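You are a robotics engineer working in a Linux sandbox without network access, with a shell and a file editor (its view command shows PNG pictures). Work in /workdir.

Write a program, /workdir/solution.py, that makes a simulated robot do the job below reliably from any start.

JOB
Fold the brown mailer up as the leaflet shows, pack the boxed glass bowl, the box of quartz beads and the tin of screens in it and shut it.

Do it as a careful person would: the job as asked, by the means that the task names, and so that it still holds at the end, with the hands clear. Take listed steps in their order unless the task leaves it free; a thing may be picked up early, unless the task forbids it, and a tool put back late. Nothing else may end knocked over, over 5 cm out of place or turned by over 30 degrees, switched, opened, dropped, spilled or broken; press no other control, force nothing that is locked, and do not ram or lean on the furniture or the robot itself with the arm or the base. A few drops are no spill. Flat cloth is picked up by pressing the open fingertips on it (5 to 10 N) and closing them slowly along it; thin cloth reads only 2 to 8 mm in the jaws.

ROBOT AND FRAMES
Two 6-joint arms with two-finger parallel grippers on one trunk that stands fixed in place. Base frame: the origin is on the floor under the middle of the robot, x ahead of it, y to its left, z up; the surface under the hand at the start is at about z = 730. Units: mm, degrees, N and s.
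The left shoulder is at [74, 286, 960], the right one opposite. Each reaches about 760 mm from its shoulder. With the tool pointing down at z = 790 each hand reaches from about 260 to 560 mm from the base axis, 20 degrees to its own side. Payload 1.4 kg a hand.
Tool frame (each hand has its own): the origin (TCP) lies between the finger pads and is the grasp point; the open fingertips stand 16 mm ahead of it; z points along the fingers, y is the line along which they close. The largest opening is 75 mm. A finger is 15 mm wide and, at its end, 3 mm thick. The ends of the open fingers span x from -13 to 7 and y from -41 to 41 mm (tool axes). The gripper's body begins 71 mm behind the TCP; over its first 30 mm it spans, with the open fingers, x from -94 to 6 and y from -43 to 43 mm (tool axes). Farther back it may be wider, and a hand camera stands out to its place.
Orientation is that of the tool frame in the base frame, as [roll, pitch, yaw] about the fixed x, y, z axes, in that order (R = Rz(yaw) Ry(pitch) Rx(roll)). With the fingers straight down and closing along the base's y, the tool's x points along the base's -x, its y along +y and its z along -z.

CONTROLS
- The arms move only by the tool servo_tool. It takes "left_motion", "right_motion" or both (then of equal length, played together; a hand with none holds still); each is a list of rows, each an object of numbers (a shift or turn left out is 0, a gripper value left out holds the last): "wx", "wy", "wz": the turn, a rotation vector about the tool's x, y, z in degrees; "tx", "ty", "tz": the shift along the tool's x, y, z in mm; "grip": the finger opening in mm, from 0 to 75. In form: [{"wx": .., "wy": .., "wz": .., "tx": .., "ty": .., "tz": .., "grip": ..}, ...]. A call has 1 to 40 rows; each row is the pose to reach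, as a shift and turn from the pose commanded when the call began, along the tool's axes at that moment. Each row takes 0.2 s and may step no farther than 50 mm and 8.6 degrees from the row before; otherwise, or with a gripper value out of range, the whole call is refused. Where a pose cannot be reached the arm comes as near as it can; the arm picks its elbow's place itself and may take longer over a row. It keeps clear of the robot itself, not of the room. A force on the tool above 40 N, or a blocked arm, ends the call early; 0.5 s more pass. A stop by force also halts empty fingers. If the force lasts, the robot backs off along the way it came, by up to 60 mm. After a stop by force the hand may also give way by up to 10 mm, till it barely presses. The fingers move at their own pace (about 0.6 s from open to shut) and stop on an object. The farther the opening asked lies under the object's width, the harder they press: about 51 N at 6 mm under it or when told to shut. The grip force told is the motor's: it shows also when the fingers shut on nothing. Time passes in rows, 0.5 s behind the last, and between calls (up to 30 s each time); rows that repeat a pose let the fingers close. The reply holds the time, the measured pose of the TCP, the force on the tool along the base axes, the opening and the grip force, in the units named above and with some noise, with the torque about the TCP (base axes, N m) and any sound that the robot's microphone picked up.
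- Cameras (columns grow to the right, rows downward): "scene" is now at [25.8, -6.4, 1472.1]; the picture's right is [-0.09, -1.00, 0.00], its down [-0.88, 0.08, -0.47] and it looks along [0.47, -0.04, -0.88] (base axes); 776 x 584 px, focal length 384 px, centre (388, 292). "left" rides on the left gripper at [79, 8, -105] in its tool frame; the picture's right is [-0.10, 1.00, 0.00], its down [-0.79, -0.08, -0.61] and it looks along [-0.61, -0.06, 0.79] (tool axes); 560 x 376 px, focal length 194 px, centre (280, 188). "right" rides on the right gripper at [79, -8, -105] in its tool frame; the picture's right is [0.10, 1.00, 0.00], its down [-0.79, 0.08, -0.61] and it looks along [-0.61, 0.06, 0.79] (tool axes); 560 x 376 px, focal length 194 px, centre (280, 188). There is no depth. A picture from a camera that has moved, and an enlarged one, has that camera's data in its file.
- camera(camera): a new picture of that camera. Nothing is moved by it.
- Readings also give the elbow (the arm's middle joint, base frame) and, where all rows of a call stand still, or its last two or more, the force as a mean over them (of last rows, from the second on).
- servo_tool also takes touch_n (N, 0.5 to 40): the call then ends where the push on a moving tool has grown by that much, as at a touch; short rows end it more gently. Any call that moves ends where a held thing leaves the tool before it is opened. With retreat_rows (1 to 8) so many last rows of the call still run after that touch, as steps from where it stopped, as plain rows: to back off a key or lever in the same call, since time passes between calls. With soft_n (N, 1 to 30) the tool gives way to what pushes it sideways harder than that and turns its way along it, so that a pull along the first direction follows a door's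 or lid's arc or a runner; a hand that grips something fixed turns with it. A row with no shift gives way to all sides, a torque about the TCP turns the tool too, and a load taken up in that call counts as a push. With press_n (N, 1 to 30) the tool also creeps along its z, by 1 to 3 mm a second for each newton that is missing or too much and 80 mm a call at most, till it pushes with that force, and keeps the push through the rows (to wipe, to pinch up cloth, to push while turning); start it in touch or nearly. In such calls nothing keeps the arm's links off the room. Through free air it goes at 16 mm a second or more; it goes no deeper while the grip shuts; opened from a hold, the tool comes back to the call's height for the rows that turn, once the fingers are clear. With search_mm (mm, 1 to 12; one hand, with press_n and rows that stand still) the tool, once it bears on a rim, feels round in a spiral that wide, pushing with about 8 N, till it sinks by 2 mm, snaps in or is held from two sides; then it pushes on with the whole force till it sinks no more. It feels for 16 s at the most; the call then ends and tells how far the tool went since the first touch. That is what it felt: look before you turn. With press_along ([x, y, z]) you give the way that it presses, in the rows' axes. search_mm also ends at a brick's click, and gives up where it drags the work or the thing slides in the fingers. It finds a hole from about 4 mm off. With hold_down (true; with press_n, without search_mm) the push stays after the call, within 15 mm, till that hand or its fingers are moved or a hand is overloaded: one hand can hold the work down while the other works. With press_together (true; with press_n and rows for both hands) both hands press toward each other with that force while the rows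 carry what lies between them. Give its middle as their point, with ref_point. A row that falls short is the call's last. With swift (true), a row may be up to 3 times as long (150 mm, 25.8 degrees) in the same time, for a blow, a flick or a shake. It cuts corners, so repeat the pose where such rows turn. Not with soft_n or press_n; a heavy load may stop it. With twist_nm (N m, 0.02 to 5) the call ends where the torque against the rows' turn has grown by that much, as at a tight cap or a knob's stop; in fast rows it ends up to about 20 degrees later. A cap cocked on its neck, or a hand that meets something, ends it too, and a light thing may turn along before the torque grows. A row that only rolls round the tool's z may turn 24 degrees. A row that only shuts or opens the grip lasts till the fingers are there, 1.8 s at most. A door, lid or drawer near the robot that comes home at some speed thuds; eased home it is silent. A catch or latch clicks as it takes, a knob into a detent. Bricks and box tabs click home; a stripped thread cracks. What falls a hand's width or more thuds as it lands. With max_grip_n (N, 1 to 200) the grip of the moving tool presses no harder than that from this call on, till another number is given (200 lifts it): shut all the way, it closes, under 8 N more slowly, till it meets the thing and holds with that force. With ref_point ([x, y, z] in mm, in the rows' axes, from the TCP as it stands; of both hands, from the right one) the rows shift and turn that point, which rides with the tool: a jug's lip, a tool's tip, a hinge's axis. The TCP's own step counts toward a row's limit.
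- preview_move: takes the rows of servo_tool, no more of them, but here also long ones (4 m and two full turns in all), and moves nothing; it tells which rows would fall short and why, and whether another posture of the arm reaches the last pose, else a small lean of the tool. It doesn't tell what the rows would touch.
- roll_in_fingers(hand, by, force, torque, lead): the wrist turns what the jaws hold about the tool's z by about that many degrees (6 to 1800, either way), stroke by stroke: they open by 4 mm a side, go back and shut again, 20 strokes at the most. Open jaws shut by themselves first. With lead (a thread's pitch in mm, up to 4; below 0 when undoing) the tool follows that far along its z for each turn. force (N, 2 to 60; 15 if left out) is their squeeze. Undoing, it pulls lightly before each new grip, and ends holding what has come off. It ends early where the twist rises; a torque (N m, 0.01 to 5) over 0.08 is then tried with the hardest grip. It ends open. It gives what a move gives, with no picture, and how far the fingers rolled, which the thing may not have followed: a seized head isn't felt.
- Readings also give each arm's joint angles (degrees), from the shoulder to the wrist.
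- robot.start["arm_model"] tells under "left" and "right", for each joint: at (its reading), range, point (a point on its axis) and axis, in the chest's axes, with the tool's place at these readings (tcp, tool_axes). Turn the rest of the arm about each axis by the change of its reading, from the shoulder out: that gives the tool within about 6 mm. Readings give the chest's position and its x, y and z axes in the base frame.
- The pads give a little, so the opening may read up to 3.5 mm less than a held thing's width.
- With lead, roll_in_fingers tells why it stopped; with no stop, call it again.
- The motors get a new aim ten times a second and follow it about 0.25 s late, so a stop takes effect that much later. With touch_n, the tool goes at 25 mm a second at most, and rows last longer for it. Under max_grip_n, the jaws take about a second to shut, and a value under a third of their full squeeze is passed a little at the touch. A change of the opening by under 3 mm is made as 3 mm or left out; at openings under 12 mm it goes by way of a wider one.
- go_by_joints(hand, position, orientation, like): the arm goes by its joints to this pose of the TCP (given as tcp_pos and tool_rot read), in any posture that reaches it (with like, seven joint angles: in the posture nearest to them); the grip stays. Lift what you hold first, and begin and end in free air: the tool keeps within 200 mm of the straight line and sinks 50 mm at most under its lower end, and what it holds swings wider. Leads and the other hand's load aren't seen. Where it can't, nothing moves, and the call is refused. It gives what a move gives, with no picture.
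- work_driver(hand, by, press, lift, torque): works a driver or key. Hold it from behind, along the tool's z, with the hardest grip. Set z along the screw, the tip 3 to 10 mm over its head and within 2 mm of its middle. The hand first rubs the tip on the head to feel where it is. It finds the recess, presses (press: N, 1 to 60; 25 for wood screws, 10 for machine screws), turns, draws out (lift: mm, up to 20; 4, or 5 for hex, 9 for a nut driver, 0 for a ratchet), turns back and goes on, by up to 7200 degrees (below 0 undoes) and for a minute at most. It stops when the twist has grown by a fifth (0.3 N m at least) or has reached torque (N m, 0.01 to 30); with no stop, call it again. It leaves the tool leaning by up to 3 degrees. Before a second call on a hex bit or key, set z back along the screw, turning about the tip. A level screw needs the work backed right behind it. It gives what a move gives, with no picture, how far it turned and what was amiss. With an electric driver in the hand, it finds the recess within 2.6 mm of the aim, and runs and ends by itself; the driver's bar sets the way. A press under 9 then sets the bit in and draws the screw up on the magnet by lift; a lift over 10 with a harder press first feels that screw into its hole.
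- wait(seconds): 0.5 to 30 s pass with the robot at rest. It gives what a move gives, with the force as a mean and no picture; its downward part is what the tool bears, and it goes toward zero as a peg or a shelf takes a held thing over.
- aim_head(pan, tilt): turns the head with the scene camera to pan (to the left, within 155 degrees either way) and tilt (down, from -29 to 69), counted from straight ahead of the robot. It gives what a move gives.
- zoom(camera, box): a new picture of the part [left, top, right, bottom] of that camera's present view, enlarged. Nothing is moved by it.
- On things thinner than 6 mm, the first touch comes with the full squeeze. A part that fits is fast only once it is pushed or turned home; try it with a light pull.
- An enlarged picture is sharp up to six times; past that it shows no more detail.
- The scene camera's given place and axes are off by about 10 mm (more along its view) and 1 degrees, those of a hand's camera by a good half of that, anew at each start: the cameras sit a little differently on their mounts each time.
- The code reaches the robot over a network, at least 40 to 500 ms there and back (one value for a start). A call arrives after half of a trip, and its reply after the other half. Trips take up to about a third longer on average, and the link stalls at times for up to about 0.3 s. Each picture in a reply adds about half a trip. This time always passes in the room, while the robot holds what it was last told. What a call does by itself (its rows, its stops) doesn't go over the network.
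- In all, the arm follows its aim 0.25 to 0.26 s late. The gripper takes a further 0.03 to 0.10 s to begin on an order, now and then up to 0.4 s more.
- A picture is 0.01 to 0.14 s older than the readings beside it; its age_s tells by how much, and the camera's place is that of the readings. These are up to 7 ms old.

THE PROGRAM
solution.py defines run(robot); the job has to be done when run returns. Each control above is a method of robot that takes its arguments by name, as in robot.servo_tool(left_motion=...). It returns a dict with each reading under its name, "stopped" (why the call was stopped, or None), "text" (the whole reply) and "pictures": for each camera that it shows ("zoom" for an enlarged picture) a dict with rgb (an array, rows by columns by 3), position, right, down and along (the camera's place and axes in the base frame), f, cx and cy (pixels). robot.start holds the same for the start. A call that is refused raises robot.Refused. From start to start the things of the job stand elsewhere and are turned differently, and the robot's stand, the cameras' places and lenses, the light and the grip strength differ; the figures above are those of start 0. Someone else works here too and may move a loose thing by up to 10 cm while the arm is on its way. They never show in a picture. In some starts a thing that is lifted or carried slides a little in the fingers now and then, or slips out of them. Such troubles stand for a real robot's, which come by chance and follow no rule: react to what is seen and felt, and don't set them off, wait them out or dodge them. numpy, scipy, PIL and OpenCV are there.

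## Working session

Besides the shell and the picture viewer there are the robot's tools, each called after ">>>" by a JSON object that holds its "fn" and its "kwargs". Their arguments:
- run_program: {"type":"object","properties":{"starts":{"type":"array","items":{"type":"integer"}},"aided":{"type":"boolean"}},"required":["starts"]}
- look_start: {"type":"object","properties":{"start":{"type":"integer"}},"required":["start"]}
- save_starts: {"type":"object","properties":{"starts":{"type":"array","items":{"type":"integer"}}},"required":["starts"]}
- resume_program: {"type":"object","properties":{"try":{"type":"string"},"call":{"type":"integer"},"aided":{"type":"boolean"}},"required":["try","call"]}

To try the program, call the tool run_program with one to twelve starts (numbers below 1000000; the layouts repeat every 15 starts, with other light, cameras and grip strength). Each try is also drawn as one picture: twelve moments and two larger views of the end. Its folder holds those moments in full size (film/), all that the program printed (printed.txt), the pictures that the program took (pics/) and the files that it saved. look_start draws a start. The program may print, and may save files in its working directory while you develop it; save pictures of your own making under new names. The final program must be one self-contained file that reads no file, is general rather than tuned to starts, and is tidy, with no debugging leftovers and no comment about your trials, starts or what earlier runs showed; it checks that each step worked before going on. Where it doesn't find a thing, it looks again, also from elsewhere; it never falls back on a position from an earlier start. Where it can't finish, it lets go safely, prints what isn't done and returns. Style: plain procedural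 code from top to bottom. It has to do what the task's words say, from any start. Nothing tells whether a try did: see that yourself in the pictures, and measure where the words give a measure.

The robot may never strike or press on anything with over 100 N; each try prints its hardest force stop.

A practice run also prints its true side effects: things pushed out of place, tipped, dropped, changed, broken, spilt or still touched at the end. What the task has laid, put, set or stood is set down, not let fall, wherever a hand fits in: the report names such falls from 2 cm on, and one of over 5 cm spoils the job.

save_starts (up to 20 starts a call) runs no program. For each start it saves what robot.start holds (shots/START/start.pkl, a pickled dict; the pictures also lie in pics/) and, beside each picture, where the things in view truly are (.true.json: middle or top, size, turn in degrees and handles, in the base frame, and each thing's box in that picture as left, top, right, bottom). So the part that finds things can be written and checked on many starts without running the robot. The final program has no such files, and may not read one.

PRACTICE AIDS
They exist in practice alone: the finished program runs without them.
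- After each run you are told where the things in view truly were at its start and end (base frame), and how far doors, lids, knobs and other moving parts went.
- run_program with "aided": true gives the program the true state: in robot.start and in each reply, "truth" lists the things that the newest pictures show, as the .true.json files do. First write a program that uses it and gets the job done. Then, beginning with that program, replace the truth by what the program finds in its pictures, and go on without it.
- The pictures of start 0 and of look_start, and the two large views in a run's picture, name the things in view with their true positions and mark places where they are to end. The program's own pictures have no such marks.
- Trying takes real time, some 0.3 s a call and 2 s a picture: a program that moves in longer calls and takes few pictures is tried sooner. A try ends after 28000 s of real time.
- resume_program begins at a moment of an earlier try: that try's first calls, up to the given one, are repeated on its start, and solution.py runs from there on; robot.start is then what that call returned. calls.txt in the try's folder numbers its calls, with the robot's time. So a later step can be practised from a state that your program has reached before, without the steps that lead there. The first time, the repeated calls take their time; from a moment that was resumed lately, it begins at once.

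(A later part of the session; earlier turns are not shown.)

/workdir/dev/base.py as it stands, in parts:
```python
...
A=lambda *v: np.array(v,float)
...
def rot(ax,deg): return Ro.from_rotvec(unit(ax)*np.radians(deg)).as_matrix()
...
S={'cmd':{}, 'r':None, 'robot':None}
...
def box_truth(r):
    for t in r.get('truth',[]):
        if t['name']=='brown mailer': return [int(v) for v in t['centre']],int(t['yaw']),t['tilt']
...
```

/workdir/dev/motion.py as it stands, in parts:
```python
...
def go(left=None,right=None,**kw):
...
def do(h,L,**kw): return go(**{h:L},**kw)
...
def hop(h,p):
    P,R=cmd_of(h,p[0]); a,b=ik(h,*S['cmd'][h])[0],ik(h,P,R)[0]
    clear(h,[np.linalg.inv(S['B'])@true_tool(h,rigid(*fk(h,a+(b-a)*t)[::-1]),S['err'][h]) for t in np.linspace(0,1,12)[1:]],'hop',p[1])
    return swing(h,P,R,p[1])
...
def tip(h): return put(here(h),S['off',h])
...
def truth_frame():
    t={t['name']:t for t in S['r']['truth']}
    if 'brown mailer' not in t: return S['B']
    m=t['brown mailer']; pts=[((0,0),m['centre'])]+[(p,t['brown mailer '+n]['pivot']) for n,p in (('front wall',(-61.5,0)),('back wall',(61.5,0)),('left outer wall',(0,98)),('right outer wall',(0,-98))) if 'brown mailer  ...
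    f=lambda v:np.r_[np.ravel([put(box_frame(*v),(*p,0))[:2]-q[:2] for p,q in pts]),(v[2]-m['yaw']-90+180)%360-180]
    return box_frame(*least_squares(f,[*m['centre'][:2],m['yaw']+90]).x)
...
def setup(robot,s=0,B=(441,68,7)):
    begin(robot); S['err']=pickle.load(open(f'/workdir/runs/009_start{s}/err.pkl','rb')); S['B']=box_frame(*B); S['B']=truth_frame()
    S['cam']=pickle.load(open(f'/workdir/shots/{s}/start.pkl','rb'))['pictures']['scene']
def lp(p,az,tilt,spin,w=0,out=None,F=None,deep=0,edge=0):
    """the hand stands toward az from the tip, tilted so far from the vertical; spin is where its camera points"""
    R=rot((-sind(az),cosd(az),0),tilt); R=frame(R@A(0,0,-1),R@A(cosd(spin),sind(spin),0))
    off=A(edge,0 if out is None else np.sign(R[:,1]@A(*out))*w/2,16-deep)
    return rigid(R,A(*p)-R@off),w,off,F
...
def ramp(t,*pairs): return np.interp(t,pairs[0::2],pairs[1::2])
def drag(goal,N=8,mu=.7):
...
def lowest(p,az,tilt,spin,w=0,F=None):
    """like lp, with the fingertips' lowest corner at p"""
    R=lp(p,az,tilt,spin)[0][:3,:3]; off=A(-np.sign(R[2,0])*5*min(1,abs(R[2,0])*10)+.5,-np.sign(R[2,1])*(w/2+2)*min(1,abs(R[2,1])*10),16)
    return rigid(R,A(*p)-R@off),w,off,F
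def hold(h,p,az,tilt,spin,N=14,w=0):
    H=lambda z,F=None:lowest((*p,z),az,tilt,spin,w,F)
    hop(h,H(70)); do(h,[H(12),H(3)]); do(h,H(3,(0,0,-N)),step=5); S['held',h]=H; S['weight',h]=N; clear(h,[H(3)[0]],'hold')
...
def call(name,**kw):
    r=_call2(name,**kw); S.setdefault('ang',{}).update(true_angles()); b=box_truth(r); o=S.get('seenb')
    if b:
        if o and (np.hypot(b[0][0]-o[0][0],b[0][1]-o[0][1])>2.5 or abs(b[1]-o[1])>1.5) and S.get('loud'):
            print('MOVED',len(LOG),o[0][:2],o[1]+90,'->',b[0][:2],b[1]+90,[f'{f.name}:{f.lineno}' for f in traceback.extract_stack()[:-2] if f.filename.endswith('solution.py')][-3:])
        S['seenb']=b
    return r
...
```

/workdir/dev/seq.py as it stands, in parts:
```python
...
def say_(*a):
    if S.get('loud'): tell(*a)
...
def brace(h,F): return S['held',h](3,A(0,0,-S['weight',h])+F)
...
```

View /workdir/start0/pics/000_scene.png

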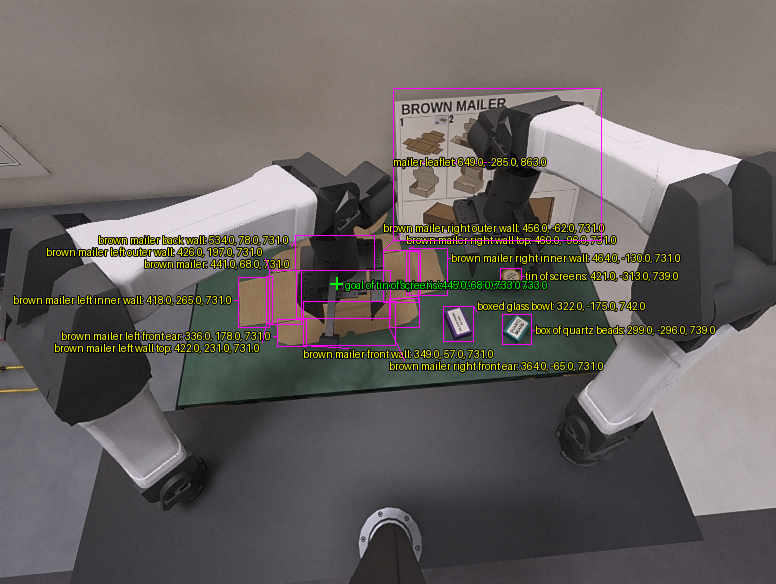

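```bash
cd /workdir; ls runs/046_start0 runs/046_start0/film; cat runs/046_start0/printed.txt | tail -30; cat dev/calib.py dev/geom.py dev/opt.py dev/mk.sh dev/lib.py dev/lg.py dev/mont.py
```

```text
runs/046_start0:
calls.txt
film
film.png
log.pkl
pics
printed.txt
solution.py

runs/046_start0/film:
00_0s.png
01_14s.png
02_22s.png
03_38s.png
04_49s.png
05_62s.png
06_79s.png
07_84s.png
08_95s.png
09_108s.png
10_114s.png
11_122s.png
(370, 140, 18) [373.  134.9  16.7]
11.0 l [223. 116.  27.] F [ 5.  2. -3.] back=6 wingL=4 lid=5 box[374, 136, 731],17,0 
33 l [198. 117.  87.] F [10.  3. -1.] back=22 wingL=11 lid=14  
prise 33 True l [198. 117.  87.] F [10.  3. -1.]  
rest l [234. 120.   2.] F [-1. -0.  2.] back=5 wingL=-0 lid=-2  
over l [-51. 116. 107.] F [4. 0. 0.] back=132 wingL=3 lid=8 box[372, 136, 731],18,0 
off l [135. 190. 173.] F [-6. -1. -1.] back=75 wingL=2 lid=1  
hold l [ -3. -10.  -0.] F [-1.  1. 18.] box[371, 135, 731],18,0 
9.333333333333334 r [-117.  -72.   11.] F [-7.  1. -3.] front=8 box[372, 135, 731],18,0 
28 r [-63. -60.  49.] F [ 1.  2. -3.] front=0 box[373, 135, 731],19,0 
prise 28 False r [-63. -60.  49.] F [ 1.  2. -3.]  
STOP stopped in row 12 (left hand): the force on the tool passed its limit at 40 N (t
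gave up stop

# ---------------------------------------------------------------- the arms' errors
def joint_axes(h,T):
    R=T[:3,:3]; W=put(T,(-44,0,-166.3)); q,_=ik(h,T[:3,3],R); az,sh=np.radians(q[:2])
    e=A(np.cos(az),np.sin(az),0); n=A(-e[1],e[0],0); Z=A(0,0,1); f=unit(R[:,2]-n*(R[:,2]@n)); S0=BASE[h]+20*e
    return [(Z,BASE[h]),(n,S0),(n,S0+264*(np.sin(sh)*e+np.cos(sh)*Z)),(n,W-74*f),(np.cross(f,n),W),(R[:,2],W)]
def sag(h,T,ax):
    p=[a[1] for a in ax]; W=p[4]
    loads=[(1.47,(p[1]+p[2])/2,1),(0.98,(p[2]+p[3])/2,2),(0.47,(p[3]+W)/2,3),(0.4,W,4),(0.7,put(T,(-36,0,-96)),5)]
    return A(0,.03,.06,.36,1.15,0)*[sum(np.cross(c-o,A(0,0,-9.81e-3*m))@a for m,c,k in loads if k>=j) for j,(a,o) in enumerate(ax)]
def true_tool(h,T,err,ax=None,sg=None):
    ax=ax or joint_axes(h,T); dq=err[:6]+(sag(h,T,ax) if sg is None else sg)
    for (a,p),d in zip(ax[::-1],dq[::-1]):
        R=cv2.Rodrigues(a*np.radians(d))[0]; T=rigid(R,p-R@p)@T
    return nudge(T,err[6:12],BASE[h])
def mount(pic,T,err): M=np.linalg.inv(T)@cam_pose(pic); return M@nudge(np.eye(4),err[12:18],np.zeros(3))
def true_camera(h,T,pic,err): return true_tool(h,T,err)@mount(pic,T,err)
def read_for(h,T,err):
    C=T
    for _ in range(3): C=T@np.linalg.inv(true_tool(h,C,err))@C
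    return C
ERR_SPREAD=A(1,1,1,2,2,3, 4,4,4,.7,1,.7, 4,4,12,1,1,1)
TIP_SEEN=A(5.5,0,16)
def find_tip(pics):
    g=np.max([card_image(p)[0] for p in pics],axis=0)[130:200,255:305]
    g=cv2.resize(g,None,fx=8,fy=8,interpolation=cv2.INTER_CUBIC)
    dark=g<(np.median(g[:80])+np.percentile(g[-120:,170:230],50))/2
    _,lab=cv2.connectedComponents(dark.astype('u1')); blob=lab==np.bincount(lab[-1][lab[-1]>0]).argmax()
    top=np.flatnonzero(blob.any(1))[0]; col=np.nonzero(blob[top+8:top+32])[1].mean()
    return A(255+(col+.5)/8-.5,130+top/8-.5)
def fit_errors(h,views,tip,pic):
    """views: (read tool pose, picture, camera pose found in the picture)"""
    pre=[(T,joint_axes(h,T)) for T,_,_ in views]; pre=[(T,ax,sag(h,T,ax)) for T,ax in pre]
    def res(err):
        o=[err/ERR_SPREAD*.6]
        for (T,ax,sg),(_,p,C) in zip(pre,views):
            M=mount(p,T,err); G=true_tool(h,T,err,ax,sg); D=C@np.linalg.inv(G@M); tp=put(G,(0,0,16))
            o+=[put(D,tp)-tp,5*np.degrees(cv2.Rodrigues(D[:3,:3])[0].ravel())]
        if tip is not None: o.append((project(pic,M,TIP_SEEN)-tip)*[2,1.5])
        return np.concatenate(o)
    r=least_squares(res,np.zeros(18),loss='soft_l1'); return r.x,r.fun[18:18+6*len(views)].reshape(-1,6)
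# offline geometry checks (not part of the solution)
from scipy.spatial.distance import cdist
import functools
@functools.lru_cache(None)
def hand_balls(w,side):
    o=[]
    for z in (14,10,6,1,-4,-10,-17,-25,-33,-42,-52,-62):
        t=np.interp(z,[-71,-60,-12,16],[27,27,7,2.6]); r=min(t/2,7); x0=np.interp(z,[-71,-55,-40,16],[-94,-94,-55,-6])
        for x in np.linspace(x0+r,7-r,int((7-x0)/max(r*1.6,4))+2):
            for s in (1,-1):
                for y in {w/2+r,w/2+t-r}: o.append((x,s*y,z,r))
    for x in np.linspace(-86,-2,7):
        for y in np.linspace(-35,35,6): o.append((x,y,-79,9))
    o+=[(-44,0,z,31) for z in (-110,-130,-150)]+[(-88,0,-93,9)]+[(x,0,-122,6) for x in range(-10,80,10)]
    o+=[(83+a,8*side+b,-115,14) for a in (-7,7) for b in (-9,9)]
    return np.array(o)
def arm_balls(h,T,w):
    b=hand_balls(round(w),1 if h=='left' else -1); R=T[:3,:3]; q,_=ik(h,T[:3,3],R); az,sh=np.radians(q[:2]); e=A(np.cos(az),np.sin(az),0); n=A(-e[1],e[0],0)
    f=unit(R[:,2]-n*(R[:,2]@n)); u=np.cross(f,n); W=put(T,(-44,0,-166.3)); J=W-74*f; E=BASE[h]+20*e+264*(np.sin(sh)*e+np.cos(sh)*A(0,0,1))
    ex=[(*(J+f*(-27+102*t)+u*(10+61*t)),32) for t in np.linspace(0,1,5)]+[(*(J+52*f),41)]+[(*(J+(E-J)*t),30) for t in np.linspace(0,1,9)]
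    return np.r_[np.c_[put(T,b[:,:3]),b[:,3]],ex]
def arm_gap(TL,wl,TR,wr):
    a,b=arm_balls('left',TL,wl),arm_balls('right',TR,wr); return (cdist(a[:,:3],b[:,:3])-a[:,3:]-b[:,3]).min()
def poly_dist(poly,p):
    a=np.array(poly,float); b=np.roll(a,-1,0); d=b-a; t=np.clip(((p[:,None]-a)*d).sum(-1)/((d*d).sum(-1)+1e-9),0,1)
    D=np.linalg.norm(p[:,None]-a-t[...,None]*d,axis=-1).min(1)
    y=p[:,1:2]; cr=((a[:,1]>y)!=(b[:,1]>y))&(p[:,:1]<a[:,0]+d[:,0]*(y-a[:,1])/np.where(d[:,1]==0,1e-9,d[:,1]))
    return np.where(cr.sum(1)%2,0,D)
def card_gaps(h,B,T,w,ang,skip_tip=0):
    b=arm_balls(h,B@T,w); P=put(np.linalg.inv(B),b[:,:3]); k=np.linalg.norm(P-put(T,(0,0,16)),axis=1)>skip_tip; P,r=P[k],b[k,3]; o={'table':(P[:,2]-r).min()}
    for n,F in fold(ang).items():
        q=put(np.linalg.inv(F),P); o[n]=(np.hypot(poly_dist(PANELS[n][3],q[:,:2]),np.maximum(abs(q[:,2]-1.5)-1.5,0))-r).min()
    return o
def check(tag,B,ang,near=8,**hands):
    s=tag
    for h,(T,w,*_) in hands.items():
        G=B@T; q,m=ik(h,G[:3,3],G[:3,:3]); g=card_gaps(h,B,T,w,ang)
        s+=f' | {h[0]} m{m:.0f} q{q[3]:.0f},{q[4]:.0f},{q[5]:.0f} '+' '.join(f'{k}{v:.0f}' for k,v in g.items() if v<near)
    if len(hands)==2: s+=f" | gap {arm_gap(B@hands['left'][0],hands['left'][1],B@hands['right'][0],hands['right'][1]):.0f}"
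    print(s)
def draw(B,ang,views=((0,-1,.0),(-1,0,0),(0,0,1),(-.6,-.5,.6)),**hands):
    tiles=[]
    for v in views:
        v=unit(v); r=unit(np.cross((0,0,1),v)) if abs(v[2])<.99 else A(0,-1,0); u=np.cross(v,r); im=np.full((330,380,3),255,'u1'); it=[]
        px=lambda P:np.int32(np.c_[190+(P-A(0,0,90))@r*.65,175-(P-A(0,0,90))@u*.65])
        for h,(T,w,*_) in hands.items():
            b=arm_balls(h,B@T,w); P=put(np.linalg.inv(B),b[:,:3])
            for p,rr in zip(P,b[:,3]): it.append((p@v,'c',px(p[None])[0],rr,(200,80,80) if h=='left' else (80,80,200)))
        for n,F in fold(ang).items(): P=put(F,[(*p,1.5) for p in PANELS[n][3]]); it.append((1e3,'p',px(P),0,0))
        for d,k,p,rr,c in sorted(it,key=lambda t:t[0]):
            if k=='c': cv2.circle(im,tuple(map(int,p)),max(1,int(rr*.65)),c,-1); cv2.circle(im,tuple(map(int,p)),max(1,int(rr*.65)),tuple(x*.7 for x in c),1)
            else: cv2.polylines(im,[p],True,(0,130,0),1)
        tiles.append(im)
    return np.hstack(tiles)
def show(*ims): cv2.imwrite('/tmp/a.png',np.vstack(ims)[...,::-1])

def sweep(tag,Bs,frames,near=6):
    """frames: list of (angles, {hand: pose}); prints the worst margins over frames and box poses"""
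    o={}
    def low(k,v,where):
        if k not in o or v<o[k][0]: o[k]=(v,where)
    for j,b in enumerate(Bs):
        B=box_frame(*b)
        for i,(a,hands) in enumerate(frames):
            for h,(T,w,*_) in hands.items():
                G=B@T; q,m=ik(h,G[:3,3],G[:3,:3]); k='q4' if abs(88-abs(q[3])-m)<.01 else 'q5' if abs(88-abs(q[4])-m)<.01 else 'q6' if abs(118-abs(q[5])-m)<.01 else 'reach'
                low(h[0]+':'+k,m-10,(j,i)); bl=arm_balls(h,G,w)
                low(h[0]+':body',(np.hypot(np.maximum(bl[:,0]-150,0),np.maximum(bl[:,2]-893,0))-bl[:,3]).min()-15,(j,i))
                if j==0:
                    for n,v in card_gaps(h,B,T,w,a,14).items(): low(h[0]+':'+n,v,(j,i))
            if len(hands)==2: low('gap',arm_gap(B@hands['left'][0],hands['left'][1],B@hands['right'][0],hands['right'][1])-12,(j,i))
    print(tag,*[f'{k}={v:.0f}@{w[0]},{w[1]}' for k,(v,w) in o.items() if v<near])
# offline orientation search (not part of the solution)
exec(open('/workdir/dev/lib.py').read())
BS=[(345,110,5),(345,190,18),(410,110,18),(410,190,8)]
_inv={}
def panels_of(a):
    k=tuple(sorted(a.items()))
    if k not in _inv: _inv[k]=[(n,np.linalg.inv(F),np.array(PANELS[n][3])) for n,F in fold(a).items()]
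    return _inv[k]
def margins(frames,Bs=BS,skip=14,free=()):
    o={}
    def low(k,v,i):
        if k not in o or v<o[k][0]: o[k]=(v,i)
    for i,(a,hands) in enumerate(frames):
        for j,b in enumerate(Bs):
            B=box_frame(*b); bl={}
            for h,(T,w,off,*_) in hands.items():
                G=B@T; q,m=ik(h,G[:3,3],G[:3,:3]); k='q4' if abs(88-abs(q[3])-m)<.01 else 'q5' if abs(88-abs(q[4])-m)<.01 else 'q6' if abs(118-abs(q[5])-m)<.01 else 'reach'
                low(h[0]+':'+k,m-4,(i,j)); c=bl[h]=arm_balls(h,G,w)
                low(h[0]+':body',(np.hypot(np.maximum(c[:,0]-150,0),np.maximum(c[:,2]-893,0))-c[:,3]).min()-12,(i,j))
                P=put(np.linalg.inv(B),c[:,:3]); k=np.linalg.norm(P-put(T,off),axis=1)>skip
                if j: k[:-15]=False
                P,r=P[k],c[k,3]; far=np.clip(np.linalg.norm(P-put(T,off),axis=1)/50,.25,1)
                low(h[0]+':table',((P[:,2]-r)/far).min(),(i,j))
                for n,I,poly in panels_of(a):
                    if (h[0]+':'+n) in free: continue
                    q=P@I[:3,:3].T+I[:3,3]; dz=np.maximum(abs(q[:,2]-1.5)-1.5,0); s=(dz-r<25)&((q[:,:2]>poly.min(0)-r[:,None]-25)&(q[:,:2]<poly.max(0)+r[:,None]+25)).all(1)
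                    if s.any(): low(h[0]+':'+n,((np.hypot(poly_dist(poly,q[s,:2]),dz[s])-r[s])/far[s]).min(),(i,j))
            if len(bl)==2:
                x,y=[c[c[:,3]>6.5] for c in bl.values()]; low('gap',(cdist(x[:,:3],y[:,:3])-x[:,3:]-y[:,3]).min()-12,(i,j))
    return o
def report(tag,frames,near=12,**kw):
    o=margins(frames,**kw); print(tag,*[f'{k}={v:.0f}@{w[0]},{w[1]}' for k,(v,w) in sorted(o.items(),key=lambda t:t[1]) if v<near])
def search(tag,make,x0,sig,pull=.5,gens=25,pop=16,seed=0,cap=15,**kw):
    rng=np.random.default_rng(seed); x0,sig=A(*x0),A(*sig); m=x0.copy(); s=sig.copy()
    def f(x):
        v=np.array([v for v,_ in margins(make(*x),**kw).values()]+[cap]); return 3*np.log(np.exp(-v/3).sum())+pull*(((x-x0)/(sig+1e-9))**2).mean()
    best=(f(m),m)
    for g in range(gens):
        X=m+s*rng.standard_normal((pop,len(m))); X[0]=best[1]; c=np.array([f(x) for x in X]); E=X[np.argsort(c)[:pop//4]]
        if c.min()<best[0]: best=(c.min(),E[0])
        s=.75*s+.25*np.sqrt(((E-m)**2).mean(0)); m=E.mean(0)
    report(f'{tag} {best[1].round().astype(int).tolist()}',make(*best[1]),**kw); return best[1]
cd /workdir; cat dev/base.py dev/model.py dev/calib.py dev/geom.py dev/motion.py dev/seq.py dev/exp.py > solution.py
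for f in ('base','model','calib','geom','motion'): exec(open(f'/workdir/dev/{f}.py').read())
import sys,pickle,glob
exec(open('/workdir/dev/lib.py').read())
d=sorted(glob.glob('/workdir/runs/*'))[-1] if len(sys.argv)<4 else glob.glob(f'/workdir/runs/{sys.argv[3]}*')[0]
L=pickle.load(open(d+'/log.pkl','rb'))
for i in range(int(sys.argv[1])-1,min(int(sys.argv[2]),len(L))):
    n,kw,r,cmd=L[i]; print(i+1,n[:5],[len(v) for k,v in kw.items() if k.endswith('motion')],*[f"{h[0]} {A(*r[h+'_tcp_pos'])} F{A(*r[h+'_ft_force']).round()} M{A(*r[h+'_torque'])}" for h in HANDS if h+'_tcp_pos' in r])
import sys,glob
from PIL import Image, ImageDraw
# mont.py cols width files...
cols=int(sys.argv[1]); w=int(sys.argv[2]); fs=sys.argv[3:]
h=int(w*584/776)
W=Image.new('RGB',(cols*w,((len(fs)+cols-1)//cols)*h))
for i,f in enumerate(fs):
    im=Image.open(f).convert('RGB'); im.thumbnail((w,h),Image.LANCZOS) if im.size[0]>w else None
    ImageDraw.Draw(im).text((3,3),f.split('/')[-1],fill=(255,255,0))
    W.paste(im,((i%cols)*w,(i//cols)*h))
W.save('/tmp/a.png')
```

```bash
cd /workdir
cat > dev/exp.py <<'E'
def front_crease():
    hold('right',(-73,-25),-124,50,-57,15)
    n=A(-.945,-.326,0); c=A(-61.5,0,1.5)
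    def W(a,gap=0,up=0,F=None):
        p=c+rot((0,-1,0),a)@(A(227,115,1.5)-c)-n*(2.5+gap)+(0,0,up-1.5)
        az=ramp(a,35,134,80,90)
        return lp(p,az,ramp(a,35,27,135,38),az,F=F,edge=7)
    h='left'; hop(h,W(0,7,50)); N=6
    do(h,[W(0,7,8),W(0,7,0,(0,0,-4))]); go(**{h:W(0,F=n*N+(0,0,-3)),OTHER[h]:brace(OTHER[h],-n*N/2)},step=5)
    for lo,a in ((0,6),(6,20),(20,35),(35,50)):
        do(h,[W(t,F=n*ramp(t,20,N,50,3)) for t in np.linspace(lo,a,5)[1:]],step=3 if a<10 else 6); say_(a,h); say_(a,'right')
    call('wait',seconds=5)
    do(h,[W(t,F=n*1.5) for t in np.linspace(50,25,5)],step=10); say_('down',h)
    do(h,[W(25,15),W(25,40)]); say_('off',h)
    H=S['held','right']; do('right',[H(3),H(8),H(20)],step=2); say_('rest','right')
def main(robot):
    setup(robot); drag((370,140,18)); S['loud']=1; front_crease(); call('wait',seconds=20); say_('later','right'); call('camera',camera='scene')
E
sh dev/mk.sh
```

```text
(no output)
```

>>> {"fn": "run_program", "kwargs": {"starts": [0], "aided": true}}

```text
start 0: the program ran to its end; ended at 91 s after 21 calls; force stops 0; side effects: spares mailer front is still touched; picture: runs/047_start0/film.png
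truly, at the start (base frame, mm): brown mailer middle [441.0, 68.0, 731.0], turned -83.0 degrees; boxed glass bowl middle [322.0, -175.0, 742.0], turned 13.0 degrees; brown mailer inside top [445.0, 68.0, 733.0], turned -83.0 degrees; box of quartz beads middle [299.0, -296.0, 739.0], turned -43.0 degrees; tin of screens middle [421.0, -313.0, 739.0], turned -63.0 degrees; brown mailer front wall middle [349.0, 57.0, 731.0], turned to 0.0 degrees (shut 90.0, open 0.0); brown mailer right front ear middle [364.0, -65.0, 731.0], turned to -0.0 degrees (shut 90.0, open 0.0); brown mailer left front ear middle [336.0, 178.0, 731.0], turned to -0.0 degrees (shut 90.0, open 0.0); brown mailer right inner wall middle [464.0, -130.0, 731.0], turned to 0.0 degrees (shut 90.0, open 0.0); brown mailer right wall top middle [460.0, -96.0, 731.0], turned to 0.0 degrees (shut 90.0, open 0.0); brown mailer right outer wall middle [456.0, -62.0, 731.0], turned to 0.0 degrees (shut 90.0, open 0.0); brown mailer left outer wall middle [426.0, 197.0, 731.0], turned to 0.0 degrees (shut 90.0, open 0.0); brown mailer left wall top middle [422.0, 231.0, 731.0], turned to 0.0 degrees (shut 90.0, open 0.0); mailer leaflet middle [649.0, -285.0, 863.0], turned -90.0 degrees; brown mailer back wall middle [534.0, 78.0, 731.0], turned to -0.0 degrees (shut 90.0, open 0.0); brown mailer left inner wall middle [418.0, 265.0, 731.0], turned to 0.0 degrees (shut 90.0, open 0.0)
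truly, at the end (base frame, mm): brown mailer middle [374.0, 137.0, 744.0], turned -73.0 degrees; boxed glass bowl middle [322.0, -175.0, 742.0], turned 13.0 degrees; brown mailer inside top [378.0, 138.0, 745.0], turned -73.0 degrees; box of quartz beads middle [299.0, -296.0, 739.0], turned -43.0 degrees; tin of screens middle [421.0, -313.0, 739.0], turned -63.0 degrees; brown mailer front wall middle [285.0, 110.0, 746.0], turned to -0.3 degrees (shut 90.0, open 0.0); brown mailer right front ear middle [322.0, -7.0, 753.0], turned to 0.0 degrees (shut 90.0, open 0.0); brown mailer right outer wall middle [412.0, 13.0, 751.0], turned to 0.2 degrees (shut 90.0, open 0.0); brown mailer left lid wing middle [519.0, 296.0, 734.0], turned to 0.7 degrees (shut 90.0, open 0.0); brown mailer left front ear middle [251.0, 227.0, 739.0], turned to 0.0 degrees (shut 90.0, open 0.0); brown mailer right wall top middle [422.0, -21.0, 753.0], turned to 0.2 degrees (shut 90.0, open 0.0); brown mailer back wall middle [463.0, 164.0, 741.0], turned to -0.0 degrees (shut 90.0, open 0.0); brown mailer left outer wall middle [336.0, 261.0, 737.0], turned to 0.4 degrees (shut 90.0, open 0.0); brown mailer right inner wall middle [432.0, -53.0, 755.0], turned to -0.0 degrees (shut 90.0, open 0.0); brown mailer tuck flap middle [634.0, 216.0, 737.0], turned to -0.3 degrees (shut 90.0, open 0.0); brown mailer lid middle [550.0, 190.0, 739.0], turned to 0.1 degrees (shut 90.0, open 0.0)
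truly, parts that move: brown mailer front wall turns from 90 (shut) to 0 (open) degrees: 0 at the start, -0.3 to 1.5 on the way, -0.3 at the end; brown mailer right front ear turns from 90 (shut) to 0 (open) degrees: -0 at the start, -0 to -0 on the way, 0 at the end; brown mailer left front ear turns from 90 (shut) to 0 (open) degrees: -0 at the start, -0 to -0 on the way, 0 at the end; brown mailer right inner wall turns from 90 (shut) to 0 (open) degrees: 0 at the start, 0 to 0 on the way, -0 at the end; brown mailer right wall top turns from 90 (shut) to 0 (open) degrees: 0 at the start, 0 to 0.2 on the way, 0.2 at the end; brown mailer right outer wall turns from 90 (shut) to 0 (open) degrees: 0 at the start, 0 to 0.3 on the way, 0.2 at the end; brown mailer left outer wall turns from 90 (shut) to 0 (open) degrees: 0 at the start, 0 to 0.4 on the way, 0.4 at the end; brown mailer left wall top turns from 90 (shut) to 0 (open) degrees: 0 at the start, 0 to 0.5 on the way, 0.5 at the end
(370, 140, 18) [372.7 135.4  16.8]
6 l [224. 116.  26.] F [ 2.  4. -1.] front=2 back=4 wingL=3 lid=4 box[373, 137, 733],17,1 
6 r [-77. -29.  -3.] F [-10.  -8.  23.]  
20 l [192. 110.  93.] F [ 2.  1. -2.] back=-0 wingL=1 lid=0 box[374, 137, 732],17,0 
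20 r [-76. -29.  -3.] F [-7. -5. 19.]  
35 l [159. 110. 161.] F [ 6.  0. -0.]  
35 r [-76. -29.  -3.] F [-5. -2. 17.]  
50 l [113. 112. 219.] F [ 6. -1.  1.]  
50 r [-76. -29.  -3.] F [-4. -3. 16.]  
down l [195. 114. 123.] F [-6.  1.  0.]  
off l [239. 127. 126.] F [ 4. -2.  1.]  
rest r [-73. -25.  17.] F [-0. -0. -4.] front=-0 box[374, 137, 743],17,3 
later r [-74. -26.  18.] F [-0.  0. -3.] box[374, 137, 744],17,3
```

```bash
cd /workdir; ls runs/047_start0/film runs/047_start0/pics; python3 dev/lg.py 7 21
```

```text
runs/047_start0/film:
00_0s.png
01_7s.png
02_14s.png
03_27s.png
04_34s.png
05_41s.png
06_49s.png
07_55s.png
08_61s.png
09_90s.png
10_90s.png
11_91s.png

runs/047_start0/pics:
000_left.json
000_left.png
000_right.json
000_right.png
000_scene.json
000_scene.png
032_scene.json
032_scene.png
7 servo [3] l [309.9 258.7 795.6] F[ 1.  0. -2.] M[-0.1  0.   0. ] r [294.8  85.4 750.7] F[-0. -2.  4.] M[-0.   0.1 -0. ]
8 servo [14] l [310.  258.7 795.7] F[ 2. -1. -1.] M[-0. -0.  0.] r [294.   81.7 743.9] F[-5. -5. 19.] M[ 0.  -0.1 -0.1]
9 servo [8] l [563.4 315.8 793.9] F[ 3. -0. -0.] M[0.  0.1 0. ] r [294.   81.7 743.9] F[-5. -3. 19.] M[ 0.1 -0.1 -0. ]
10 servo [3] l [558.  316.9 743.1] F[-1. -0.  8.] M[0.1 0.  0. ] r [294.1  81.8 743.9] F[-3. -4. 18.] M[ 0.1 -0.1 -0.1]
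11 servo [7, 7] l [555.  312.6 742.3] F[6. 4. 6.] M[ 0. -0. -0.] r [294.6  81.7 744.2] F[ -6. -10.  22.] M[ 0. -0.  0.]
12 servo [14] l [553.8 311.6 770. ] F[ 1.  4. -1.] M[ 0.  -0.2 -0. ] r [294.5  81.7 744.2] F[ -7. -10.  23.] M[ 0.1 -0.   0. ]
13 servo [12] l [526.3 298.2 838.1] F[ 2.  1. -2.] M[ 0.1 -0.1 -0. ] r [294.9  82.1 744.3] F[-5. -7. 19.] M[0.1 0.  0. ]
14 servo [16] l [495.4 288.3 905.8] F[ 5.  2. -0.] M[ 0.  -0.  -0.1] r [295.1  82.1 744.4] F[-4. -3. 17.] M[ 0.  -0.1 -0. ]
15 servo [16] l [450.3 277.  963.8] F[6. 0. 1.] M[-0.  0.  0.] r [295.1  82.2 744.4] F[-3. -4. 16.] M[ 0.1 -0.   0. ]
16 wait [] l [449.9 277.  963.8] F[3. 0. 1.] M[0. 0. 0.] r [295.3  82.6 744.4] F[-4. -3. 16.] M[ 0.  0. -0.]
17 servo [17] l [527.  301.7 867.5] F[-6. -1.  0.] M[-0.   0.1  0. ] r [295.4  82.6 744.4] F[-4. -3. 16.] M[ 0.1 -0.  -0. ]
18 servo [2] l [565.8 327.  870.5] F[ 4. -0.  1.] M[0.  0.1 0. ] r [295.4  82.7 744.4] F[-4. -4. 16.] M[ 0.1 -0.   0. ]
19 servo [38] l [564.9 327.  869.8] F[2. 0. 1.] M[0. 0. 0.] r [297.   85.8 764.3] F[-0. -0. -4.] M[ 0.1 -0.   0. ]
20 wait [] l [564.8 327.  869.7] F[ 1. -0.  0.] M[0.  0.1 0. ] r [296.5  85.6 765.6] F[-0.  0. -3.] M[ 0.1 -0.   0. ]
21 camer []
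```

View /workdir/runs/047_start0/film.png

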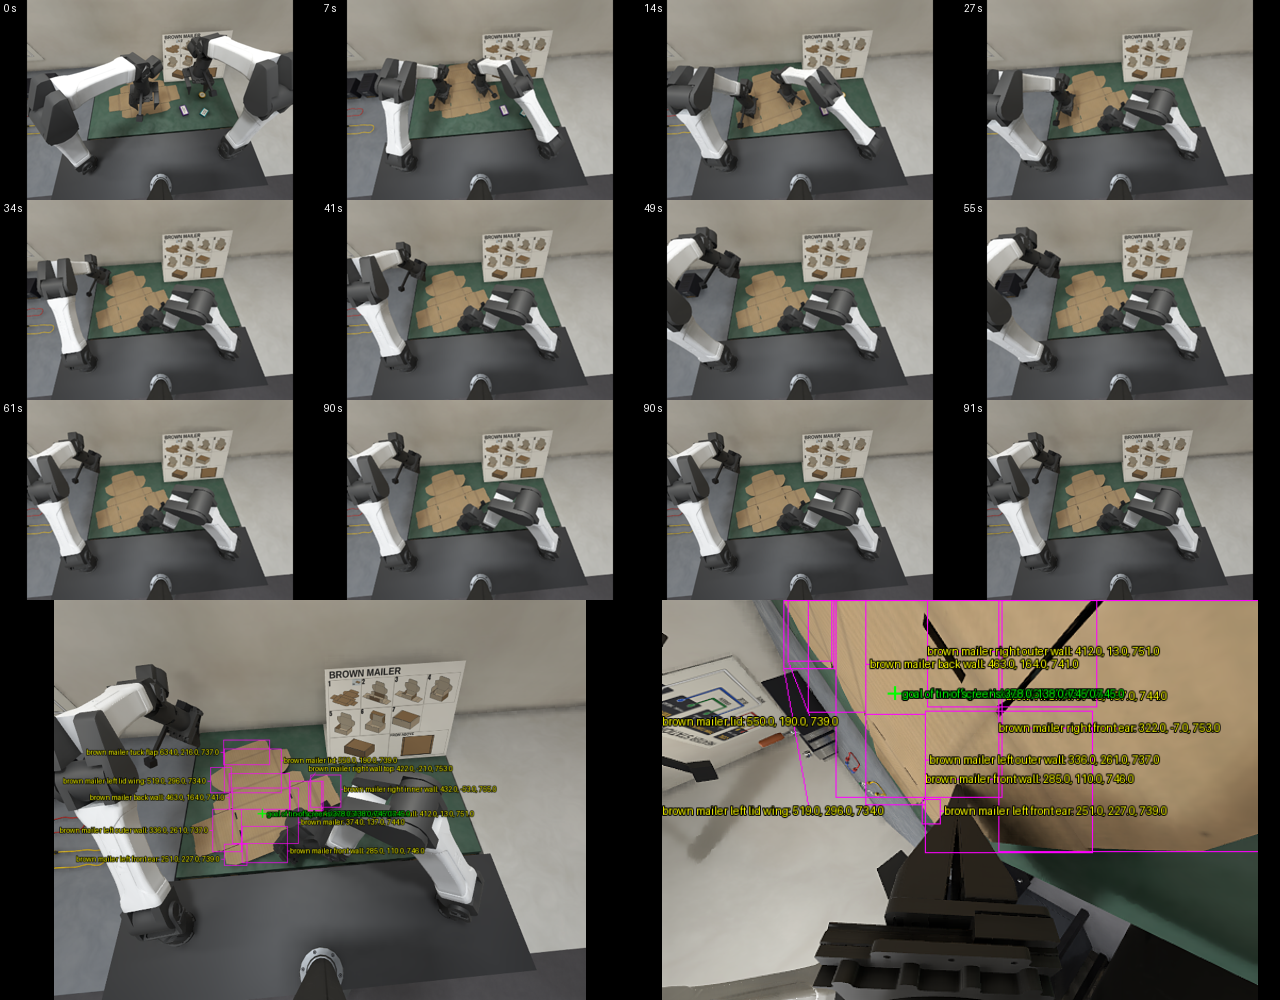

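```bash
cd /workdir; cp dev/exp.py dev/exp_fc.py; cat > dev/exp.py <<'E'
def main(robot):
    setup(robot); drag((370,140,18)); 
    L=lambda z,F=None:lp((20,130,z),0,0,160,0,F=F)
    for az,tilt,spin,w in ((-124,50,-57,0),(-105,33,-110,0),(-105,33,-70,0),(-105,33,-105,30),(-90,0,-110,0),(-90,48,-90,0)):
        o=[]
        H=lambda z,F=None:lowest((-20,-50,z),az,tilt,spin,w,F)
        hop('right',H(40))
        for N in (8,12,16,20,25):
            do('right',[H(12),H(3)]); do('right',H(3,(0,0,-N)),step=5); call('wait',seconds=5); f=S['r']['right_ft_force'][2]; z=tip('right')[2]
            do('right',[H(5),H(10)],step=5); do('right',H(25)); up=box_truth(S['r'])[0][2]-731
            o.append(f'{N}:F{f:.0f},z{z:.1f},up{up}')
            if up>2:
                do('right',H(4)); do('left',[L(20),L(3),L(3,(0,0,-8))],step=10); do('right',H(25)); do('left',L(50)); o.append(f'shed {box_truth(S["r"])}'); S['B']=truth_frame()
        print(az,tilt,spin,w,*o)
E
sh dev/mk.sh
```

```text
(no output)
```

>>> {"fn": "run_program", "kwargs": {"starts": [0], "aided": true}}

```text
start 0: the program ran to its end; ended at 92 s after 28 calls; force stops 1, the hardest at 40 N; side effects: spares mailer is still touched; picture: runs/048_start0/film.png
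truly, at the start (base frame, mm): brown mailer middle [441.0, 68.0, 731.0], turned -83.0 degrees; boxed glass bowl middle [322.0, -175.0, 742.0], turned 13.0 degrees; brown mailer inside top [445.0, 68.0, 733.0], turned -83.0 degrees; box of quartz beads middle [299.0, -296.0, 739.0], turned -43.0 degrees; tin of screens middle [421.0, -313.0, 739.0], turned -63.0 degrees; brown mailer front wall middle [349.0, 57.0, 731.0], turned to 0.0 degrees (shut 90.0, open 0.0); brown mailer right front ear middle [364.0, -65.0, 731.0], turned to -0.0 degrees (shut 90.0, open 0.0); brown mailer left front ear middle [336.0, 178.0, 731.0], turned to -0.0 degrees (shut 90.0, open 0.0); brown mailer right inner wall middle [464.0, -130.0, 731.0], turned to 0.0 degrees (shut 90.0, open 0.0); brown mailer right wall top middle [460.0, -96.0, 731.0], turned to 0.0 degrees (shut 90.0, open 0.0); brown mailer right outer wall middle [456.0, -62.0, 731.0], turned to 0.0 degrees (shut 90.0, open 0.0); brown mailer left outer wall middle [426.0, 197.0, 731.0], turned to 0.0 degrees (shut 90.0, open 0.0); brown mailer left wall top middle [422.0, 231.0, 731.0], turned to 0.0 degrees (shut 90.0, open 0.0); mailer leaflet middle [649.0, -285.0, 863.0], turned -90.0 degrees; brown mailer back wall middle [534.0, 78.0, 731.0], turned to -0.0 degrees (shut 90.0, open 0.0); brown mailer left inner wall middle [418.0, 265.0, 731.0], turned to 0.0 degrees (shut 90.0, open 0.0)
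truly, at the end (base frame, mm): brown mailer middle [377.0, 149.0, 732.0], turned -73.0 degrees; boxed glass bowl middle [322.0, -175.0, 742.0], turned 13.0 degrees; brown mailer inside top [380.0, 150.0, 733.0], turned -73.0 degrees; box of quartz beads middle [299.0, -296.0, 739.0], turned -43.0 degrees; tin of screens middle [421.0, -313.0, 739.0], turned -63.0 degrees; brown mailer left outer wall middle [339.0, 274.0, 732.0], turned to 0.2 degrees (shut 90.0, open 0.0); brown mailer right outer wall middle [415.0, 25.0, 732.0], turned to 0.0 degrees (shut 90.0, open 0.0); brown mailer right front ear middle [325.0, 5.0, 732.0], turned to 0.0 degrees (shut 90.0, open 0.0); brown mailer left wall top middle [329.0, 307.0, 732.0], turned to 0.4 degrees (shut 90.0, open 0.0); brown mailer left front ear middle [253.0, 240.0, 732.0], turned to 0.0 degrees (shut 90.0, open 0.0); brown mailer front wall middle [288.0, 122.0, 732.0], turned to 0.1 degrees (shut 90.0, open 0.0); brown mailer left inner wall middle [319.0, 340.0, 732.0], turned to -0.0 degrees (shut 90.0, open 0.0); brown mailer right wall top middle [425.0, -8.0, 732.0], turned to 0.2 degrees (shut 90.0, open 0.0); brown mailer right inner wall middle [435.0, -41.0, 732.0], turned to -0.0 degrees (shut 90.0, open 0.0); brown mailer left back ear middle [429.0, 293.0, 732.0], turned to 0.0 degrees (shut 90.0, open 0.0); brown mailer right back ear middle [500.0, 59.0, 732.0], turned to 0.0 degrees (shut 90.0, open 0.0)
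truly, parts that move: brown mailer front wall turns from 90 (shut) to 0 (open) degrees: 0 at the start, 0 to 0.1 on the way, 0.1 at the end; brown mailer right front ear turns from 90 (shut) to 0 (open) degrees: -0 at the start, -0 to -0 on the way, 0 at the end; brown mailer left front ear turns from 90 (shut) to 0 (open) degrees: -0 at the start, -0 to -0 on the way, 0 at the end; brown mailer right inner wall turns from 90 (shut) to 0 (open) degrees: 0 at the start, 0 to 0 on the way, -0 at the end; brown mailer right wall top turns from 90 (shut) to 0 (open) degrees: 0 at the start, 0 to 0.2 on the way, 0.2 at the end; brown mailer right outer wall turns from 90 (shut) to 0 (open) degrees: 0 at the start, 0 to 0 on the way, 0 at the end; brown mailer left outer wall turns from 90 (shut) to 0 (open) degrees: 0 at the start, 0 to 0.2 on the way, 0.2 at the end; brown mailer left wall top turns from 90 (shut) to 0 (open) degrees: 0 at the start, 0 to 0.5 on the way, 0.4 at the end
(370, 140, 18) [373.  135.4  16.6]
STOP stopped in row 23 (right hand): the force on the tool passed its limit at 40 N (
gave up stop
```

```bash
cd /workdir; python3 dev/lg.py 6 28 | sed 's/l \[.*\] r /r /'; tail -5 runs/048_start0/calls.txt | cut -c1-300
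```

```text
6 servo [17] r [356.3  75.3 785.3] F[ 3.  2. -4.] M[-0.1  0.  -0.1]
7 servo [2] r [354.3  76.3 750.6] F[-2. -2.  3.] M[-0.1  0.  -0. ]
8 servo [8] r [353.5  74.8 746.7] F[-2. -2. 11.] M[-0.  -0.1 -0. ]
9 wait [] r [353.6  74.8 746.7] F[-2. -3. 10.] M[0.  0.1 0. ]
10 servo [10] r [355.9  76.6 755.9] F[ 2.  3. -4.] M[ 0.1 -0.   0. ]
11 servo [1] r [356.   77.8 771.7] F[ 2.  2. -4.] M[ 0.1 -0.1  0. ]
12 servo [2] r [355.4  76.3 749.7] F[-2. -3.  2.] M[-0.1  0.1 -0. ]
13 servo [11] r [352.4  74.7 745. ] F[ 1.  0. 10.] M[ 0.1 -0.   0. ]
14 wait [] r [352.4  74.7 745. ] F[ 0. -0. 11.] M[ 0.1 -0.   0. ]
15 servo [14] r [356.2  77.  756.3] F[ 1.  1. -3.] M[ 0.   0.  -0.1]
16 servo [1] r [355.4  76.8 770.7] F[-0. -0. -2.] M[ 0.1 -0.  -0. ]
17 servo [2] r [353.9  75.3 750.3] F[-1. -3.  3.] M[-0.1  0.1 -0. ]
18 servo [15] r [351.9  71.6 743.6] F[-2. -2. 18.] M[ 0.1 -0.1 -0.1]
19 wait [] r [351.8  71.5 743.5] F[-3. -2. 17.] M[ 0.  -0.1 -0. ]
20 servo [17] r [357.   76.8 757.9] F[ 1.  1. -3.] M[ 0. -0. -0.]
21 servo [1] r [355.6  76.2 771.3] F[ 2.  2. -4.] M[ 0.  0. -0.]
22 servo [2] r [356.3  75.7 749.7] F[-2. -3.  4.] M[-0.1  0.1 -0. ]
23 servo [18] r [349.1  70.8 740.8] F[-4. -6. 25.] M[ 0.1 -0.1  0.1]
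24 wait [] r [349.1  70.8 740.8] F[-4. -5. 24.] M[ 0.1 -0.1  0. ]
25 servo [21] r [356.7  76.9 756.8] F[ 0.  2. -3.] M[ 0.  -0.1 -0. ]
26 servo [1] r [357.   76.6 770.1] F[ 1.  3. -3.] M[ 0. -0. -0.]
27 servo [2] r [354.1  76.  750.4] F[-1. -0.  3.] M[-0.1  0.   0. ]
28 servo [23] r [354.1  75.1 748.5] F[-1. -1.  5.] M[ 0.1 -0.1 -0. ]
24 78.9 s wait
25 84.0 s servo_tool
26 85.0 s servo_tool
27 86.3 s servo_tool
28 92.0 s servo_tool
```

```bash
cd /workdir; cat > dev/exp.py <<'E'
def main(robot):
    setup(robot); drag((370,140,18)); 
    L=lambda z,F=None:lp((20,130,z),0,0,160,0,F=F)
    for az,tilt,spin,w in ((-105,33,-110,0),(-105,33,-70,0),(-105,33,-105,30),(-90,0,-110,0),(-90,48,-90,0),(-124,50,-57,0)):
        o=[]
        H=lambda z,F=None:lowest((-20,-50,z),az,tilt,spin,w,F)
        hop('right',H(40))
        for N in (12,16,20,23,26):
            do('right',[H(12),H(3)]); st=''
            try: do('right',H(3,(0,0,-N)),step=5); call('wait',seconds=3)
            except Done: st='STOP'
            f=S['r']['right_ft_force'][2]; z=tip('right')[2]
            do('right',[H(5),H(10)],step=5); do('right',H(25)); up=box_truth(S['r'])[0][2]-731
            o.append(f'{N}:F{f:.0f},z{z:.1f},up{up}{st}')
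            if up>2:
                do('right',H(4)); do('left',[L(20),L(3),L(3,(0,0,-8))],step=10); do('right',H(25)); do('left',L(50)); o.append(f'shed {box_truth(S["r"])}'); S['B']=truth_frame()
            if up>2 or st: break
        print(az,tilt,spin,w,*o)
E
sh dev/mk.sh
```

```text
(no output)
```

>>> {"fn": "run_program", "kwargs": {"starts": [0], "aided": true}}

```text
start 0: the program ran to its end; ended at 416 s after 160 calls; force stops 1, the hardest at 40 N; side effects: none; picture: runs/049_start0/film.png
truly, at the start (base frame, mm): brown mailer middle [441.0, 68.0, 731.0], turned -83.0 degrees; boxed glass bowl middle [322.0, -175.0, 742.0], turned 13.0 degrees; brown mailer inside top [445.0, 68.0, 733.0], turned -83.0 degrees; box of quartz beads middle [299.0, -296.0, 739.0], turned -43.0 degrees; tin of screens middle [421.0, -313.0, 739.0], turned -63.0 degrees; brown mailer front wall middle [349.0, 57.0, 731.0], turned to 0.0 degrees (shut 90.0, open 0.0); brown mailer right front ear middle [364.0, -65.0, 731.0], turned to -0.0 degrees (shut 90.0, open 0.0); brown mailer left front ear middle [336.0, 178.0, 731.0], turned to -0.0 degrees (shut 90.0, open 0.0); brown mailer right inner wall middle [464.0, -130.0, 731.0], turned to 0.0 degrees (shut 90.0, open 0.0); brown mailer right wall top middle [460.0, -96.0, 731.0], turned to 0.0 degrees (shut 90.0, open 0.0); brown mailer right outer wall middle [456.0, -62.0, 731.0], turned to 0.0 degrees (shut 90.0, open 0.0); brown mailer left outer wall middle [426.0, 197.0, 731.0], turned to 0.0 degrees (shut 90.0, open 0.0); brown mailer left wall top middle [422.0, 231.0, 731.0], turned to 0.0 degrees (shut 90.0, open 0.0); mailer leaflet middle [649.0, -285.0, 863.0], turned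 -90.0 degrees; brown mailer back wall middle [534.0, 78.0, 731.0], turned to -0.0 degrees (shut 90.0, open 0.0); brown mailer left inner wall middle [418.0, 265.0, 731.0], turned to 0.0 degrees (shut 90.0, open 0.0)
truly, at the end (base frame, mm): brown mailer middle [374.0, 137.0, 732.0], turned -73.0 degrees; boxed glass bowl middle [322.0, -175.0, 742.0], turned 13.0 degrees; brown mailer inside top [378.0, 138.0, 733.0], turned -73.0 degrees; box of quartz beads middle [299.0, -296.0, 739.0], turned -43.0 degrees; tin of screens middle [421.0, -313.0, 739.0], turned -63.0 degrees; brown mailer left outer wall middle [337.0, 261.0, 732.0], turned to 0.1 degrees (shut 90.0, open 0.0); brown mailer left wall top middle [327.0, 295.0, 732.0], turned to 0.3 degrees (shut 90.0, open 0.0); brown mailer right outer wall middle [412.0, 12.0, 732.0], turned to 0.0 degrees (shut 90.0, open 0.0); brown mailer right front ear middle [322.0, -7.0, 732.0], turned to 0.0 degrees (shut 90.0, open 0.0); brown mailer front wall middle [285.0, 110.0, 732.0], turned to 0.2 degrees (shut 90.0, open 0.0); brown mailer left front ear middle [251.0, 227.0, 732.0], turned to 0.0 degrees (shut 90.0, open 0.0); brown mailer left inner wall middle [317.0, 327.0, 732.0], turned to -0.0 degrees (shut 90.0, open 0.0); brown mailer right wall top middle [422.0, -21.0, 732.0], turned to 0.1 degrees (shut 90.0, open 0.0); brown mailer left back ear middle [427.0, 280.0, 732.0], turned to 0.0 degrees (shut 90.0, open 0.0); brown mailer right inner wall middle [431.0, -54.0, 732.0], turned to -0.0 degrees (shut 90.0, open 0.0); brown mailer right back ear middle [497.0, 46.0, 732.0], turned to 0.0 degrees (shut 90.0, open 0.0)
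truly, parts that move: brown mailer front wall turns from 90 (shut) to 0 (open) degrees: 0 at the start, 0 to 0.2 on the way, 0.2 at the end; brown mailer right front ear turns from 90 (shut) to 0 (open) degrees: -0 at the start, -0 to -0 on the way, 0 at the end; brown mailer left front ear turns from 90 (shut) to 0 (open) degrees: -0 at the start, -0 to 0.1 on the way, 0 at the end; brown mailer right inner wall turns from 90 (shut) to 0 (open) degrees: 0 at the start, 0 to 0 on the way, -0 at the end; brown mailer right wall top turns from 90 (shut) to 0 (open) degrees: 0 at the start, 0 to 0.2 on the way, 0.1 at the end; brown mailer right outer wall turns from 90 (shut) to 0 (open) degrees: 0 at the start, 0 to 0.1 on the way, 0 at the end; brown mailer left outer wall turns from 90 (shut) to 0 (open) degrees: 0 at the start, 0 to 0.2 on the way, 0.1 at the end; brown mailer left wall top turns from 90 (shut) to 0 (open) degrees: 0 at the start, 0 to 0.6 on the way, 0.3 at the end
(370, 140, 18) [373.  135.4  16.6]
-105 33 -110 0 12:F17,z-0.2,up1 16:F23,z-1.6,up0 20:F26,z-4.0,up0 23:F26,z-5.5,up0 26:F27,z-8.8,up0
-105 33 -70 0 12:F16,z-1.1,up0 16:F22,z-2.2,up0 20:F26,z-6.8,up0 23:F26,z-6.9,up0 26:F26,z-9.9,up0
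-105 33 -105 30 12:F19,z-0.7,up0 16:F22,z-1.9,up0 20:F24,z-3.6,up0 23:F26,z-6.9,up0 26:F26,z-9.2,up0
NEAR hop right 83 ['hop'] arm=-8@10/11
-90 0 -110 0 12:F14,z-0.2,up0 16:F20,z-0.9,up0 20:F24,z-1.9,up0 23:F25,z-3.2,up0 26:F26,z-3.8,up0
-90 48 -90 0 12:F13,z-0.6,up0 16:F15,z-1.3,up0 20:F20,z-3.7,up0 23:F23,z-4.7,up0 26:F26,z-6.2,up0
STOP stopped in row 24 (right hand): the force on the tool passed its limit at 40 N (
-124 50 -57 0 12:F15,z-1.9,up0 16:F20,z-3.2,up0 20:F25,z-6.1,up0 23:F28,z-9.8,up0 26:F4,z2.0,up1STOP
```

```bash
cd /workdir
cat > dev/exp.py <<'E'
def front_crease(N=9):
    hold('right',(-72,-20),-105,30,-110,12)
    n=A(-.945,-.326,0); c=A(-61.5,0,1.5)
    def W(a,gap=0,up=0,F=None):
        p=c+rot((0,-1,0),a)@(A(227,115,1.5)-c)-n*(2.5+gap)+(0,0,up-1.5)
        az=ramp(a,35,134,80,90)
        return lp(p,az,ramp(a,35,27,135,38),az,F=F,edge=7)
    h='left'; hop(h,W(0,7,50))
    do(h,[W(0,7,8),W(0,7,0,(0,0,-4))]); go(**{h:W(0,F=n*N+(0,0,-3)),OTHER[h]:brace(OTHER[h],-n*N/2)},step=5); say_(0,h)
    for lo,a in ((0,5),(5,10),(10,15),(15,20),(20,35),(35,50)):
        do(h,[W(t,F=rot((0,-1,0),t)@n*N) for t in np.linspace(lo,a,5)[1:]],step=3 if a<10 else 6); say_(a,h)
    say_(a,'right'); call('wait',seconds=5)
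    do(h,[W(t,F=n*1.5) for t in np.linspace(50,25,5)],step=10); say_('down',h)
    do(h,[W(25,15),W(25,40)]); say_('off',h)
    H=S['held','right']; do('right',[H(3),H(8),H(20)],step=2); say_('rest','right')
def main(robot):
    setup(robot); drag((370,140,18)); S['loud']=1; front_crease(); call('wait',seconds=20); say_('later','right'); call('camera',camera='scene')
E
sh dev/mk.sh
```

```text
(no output)
```

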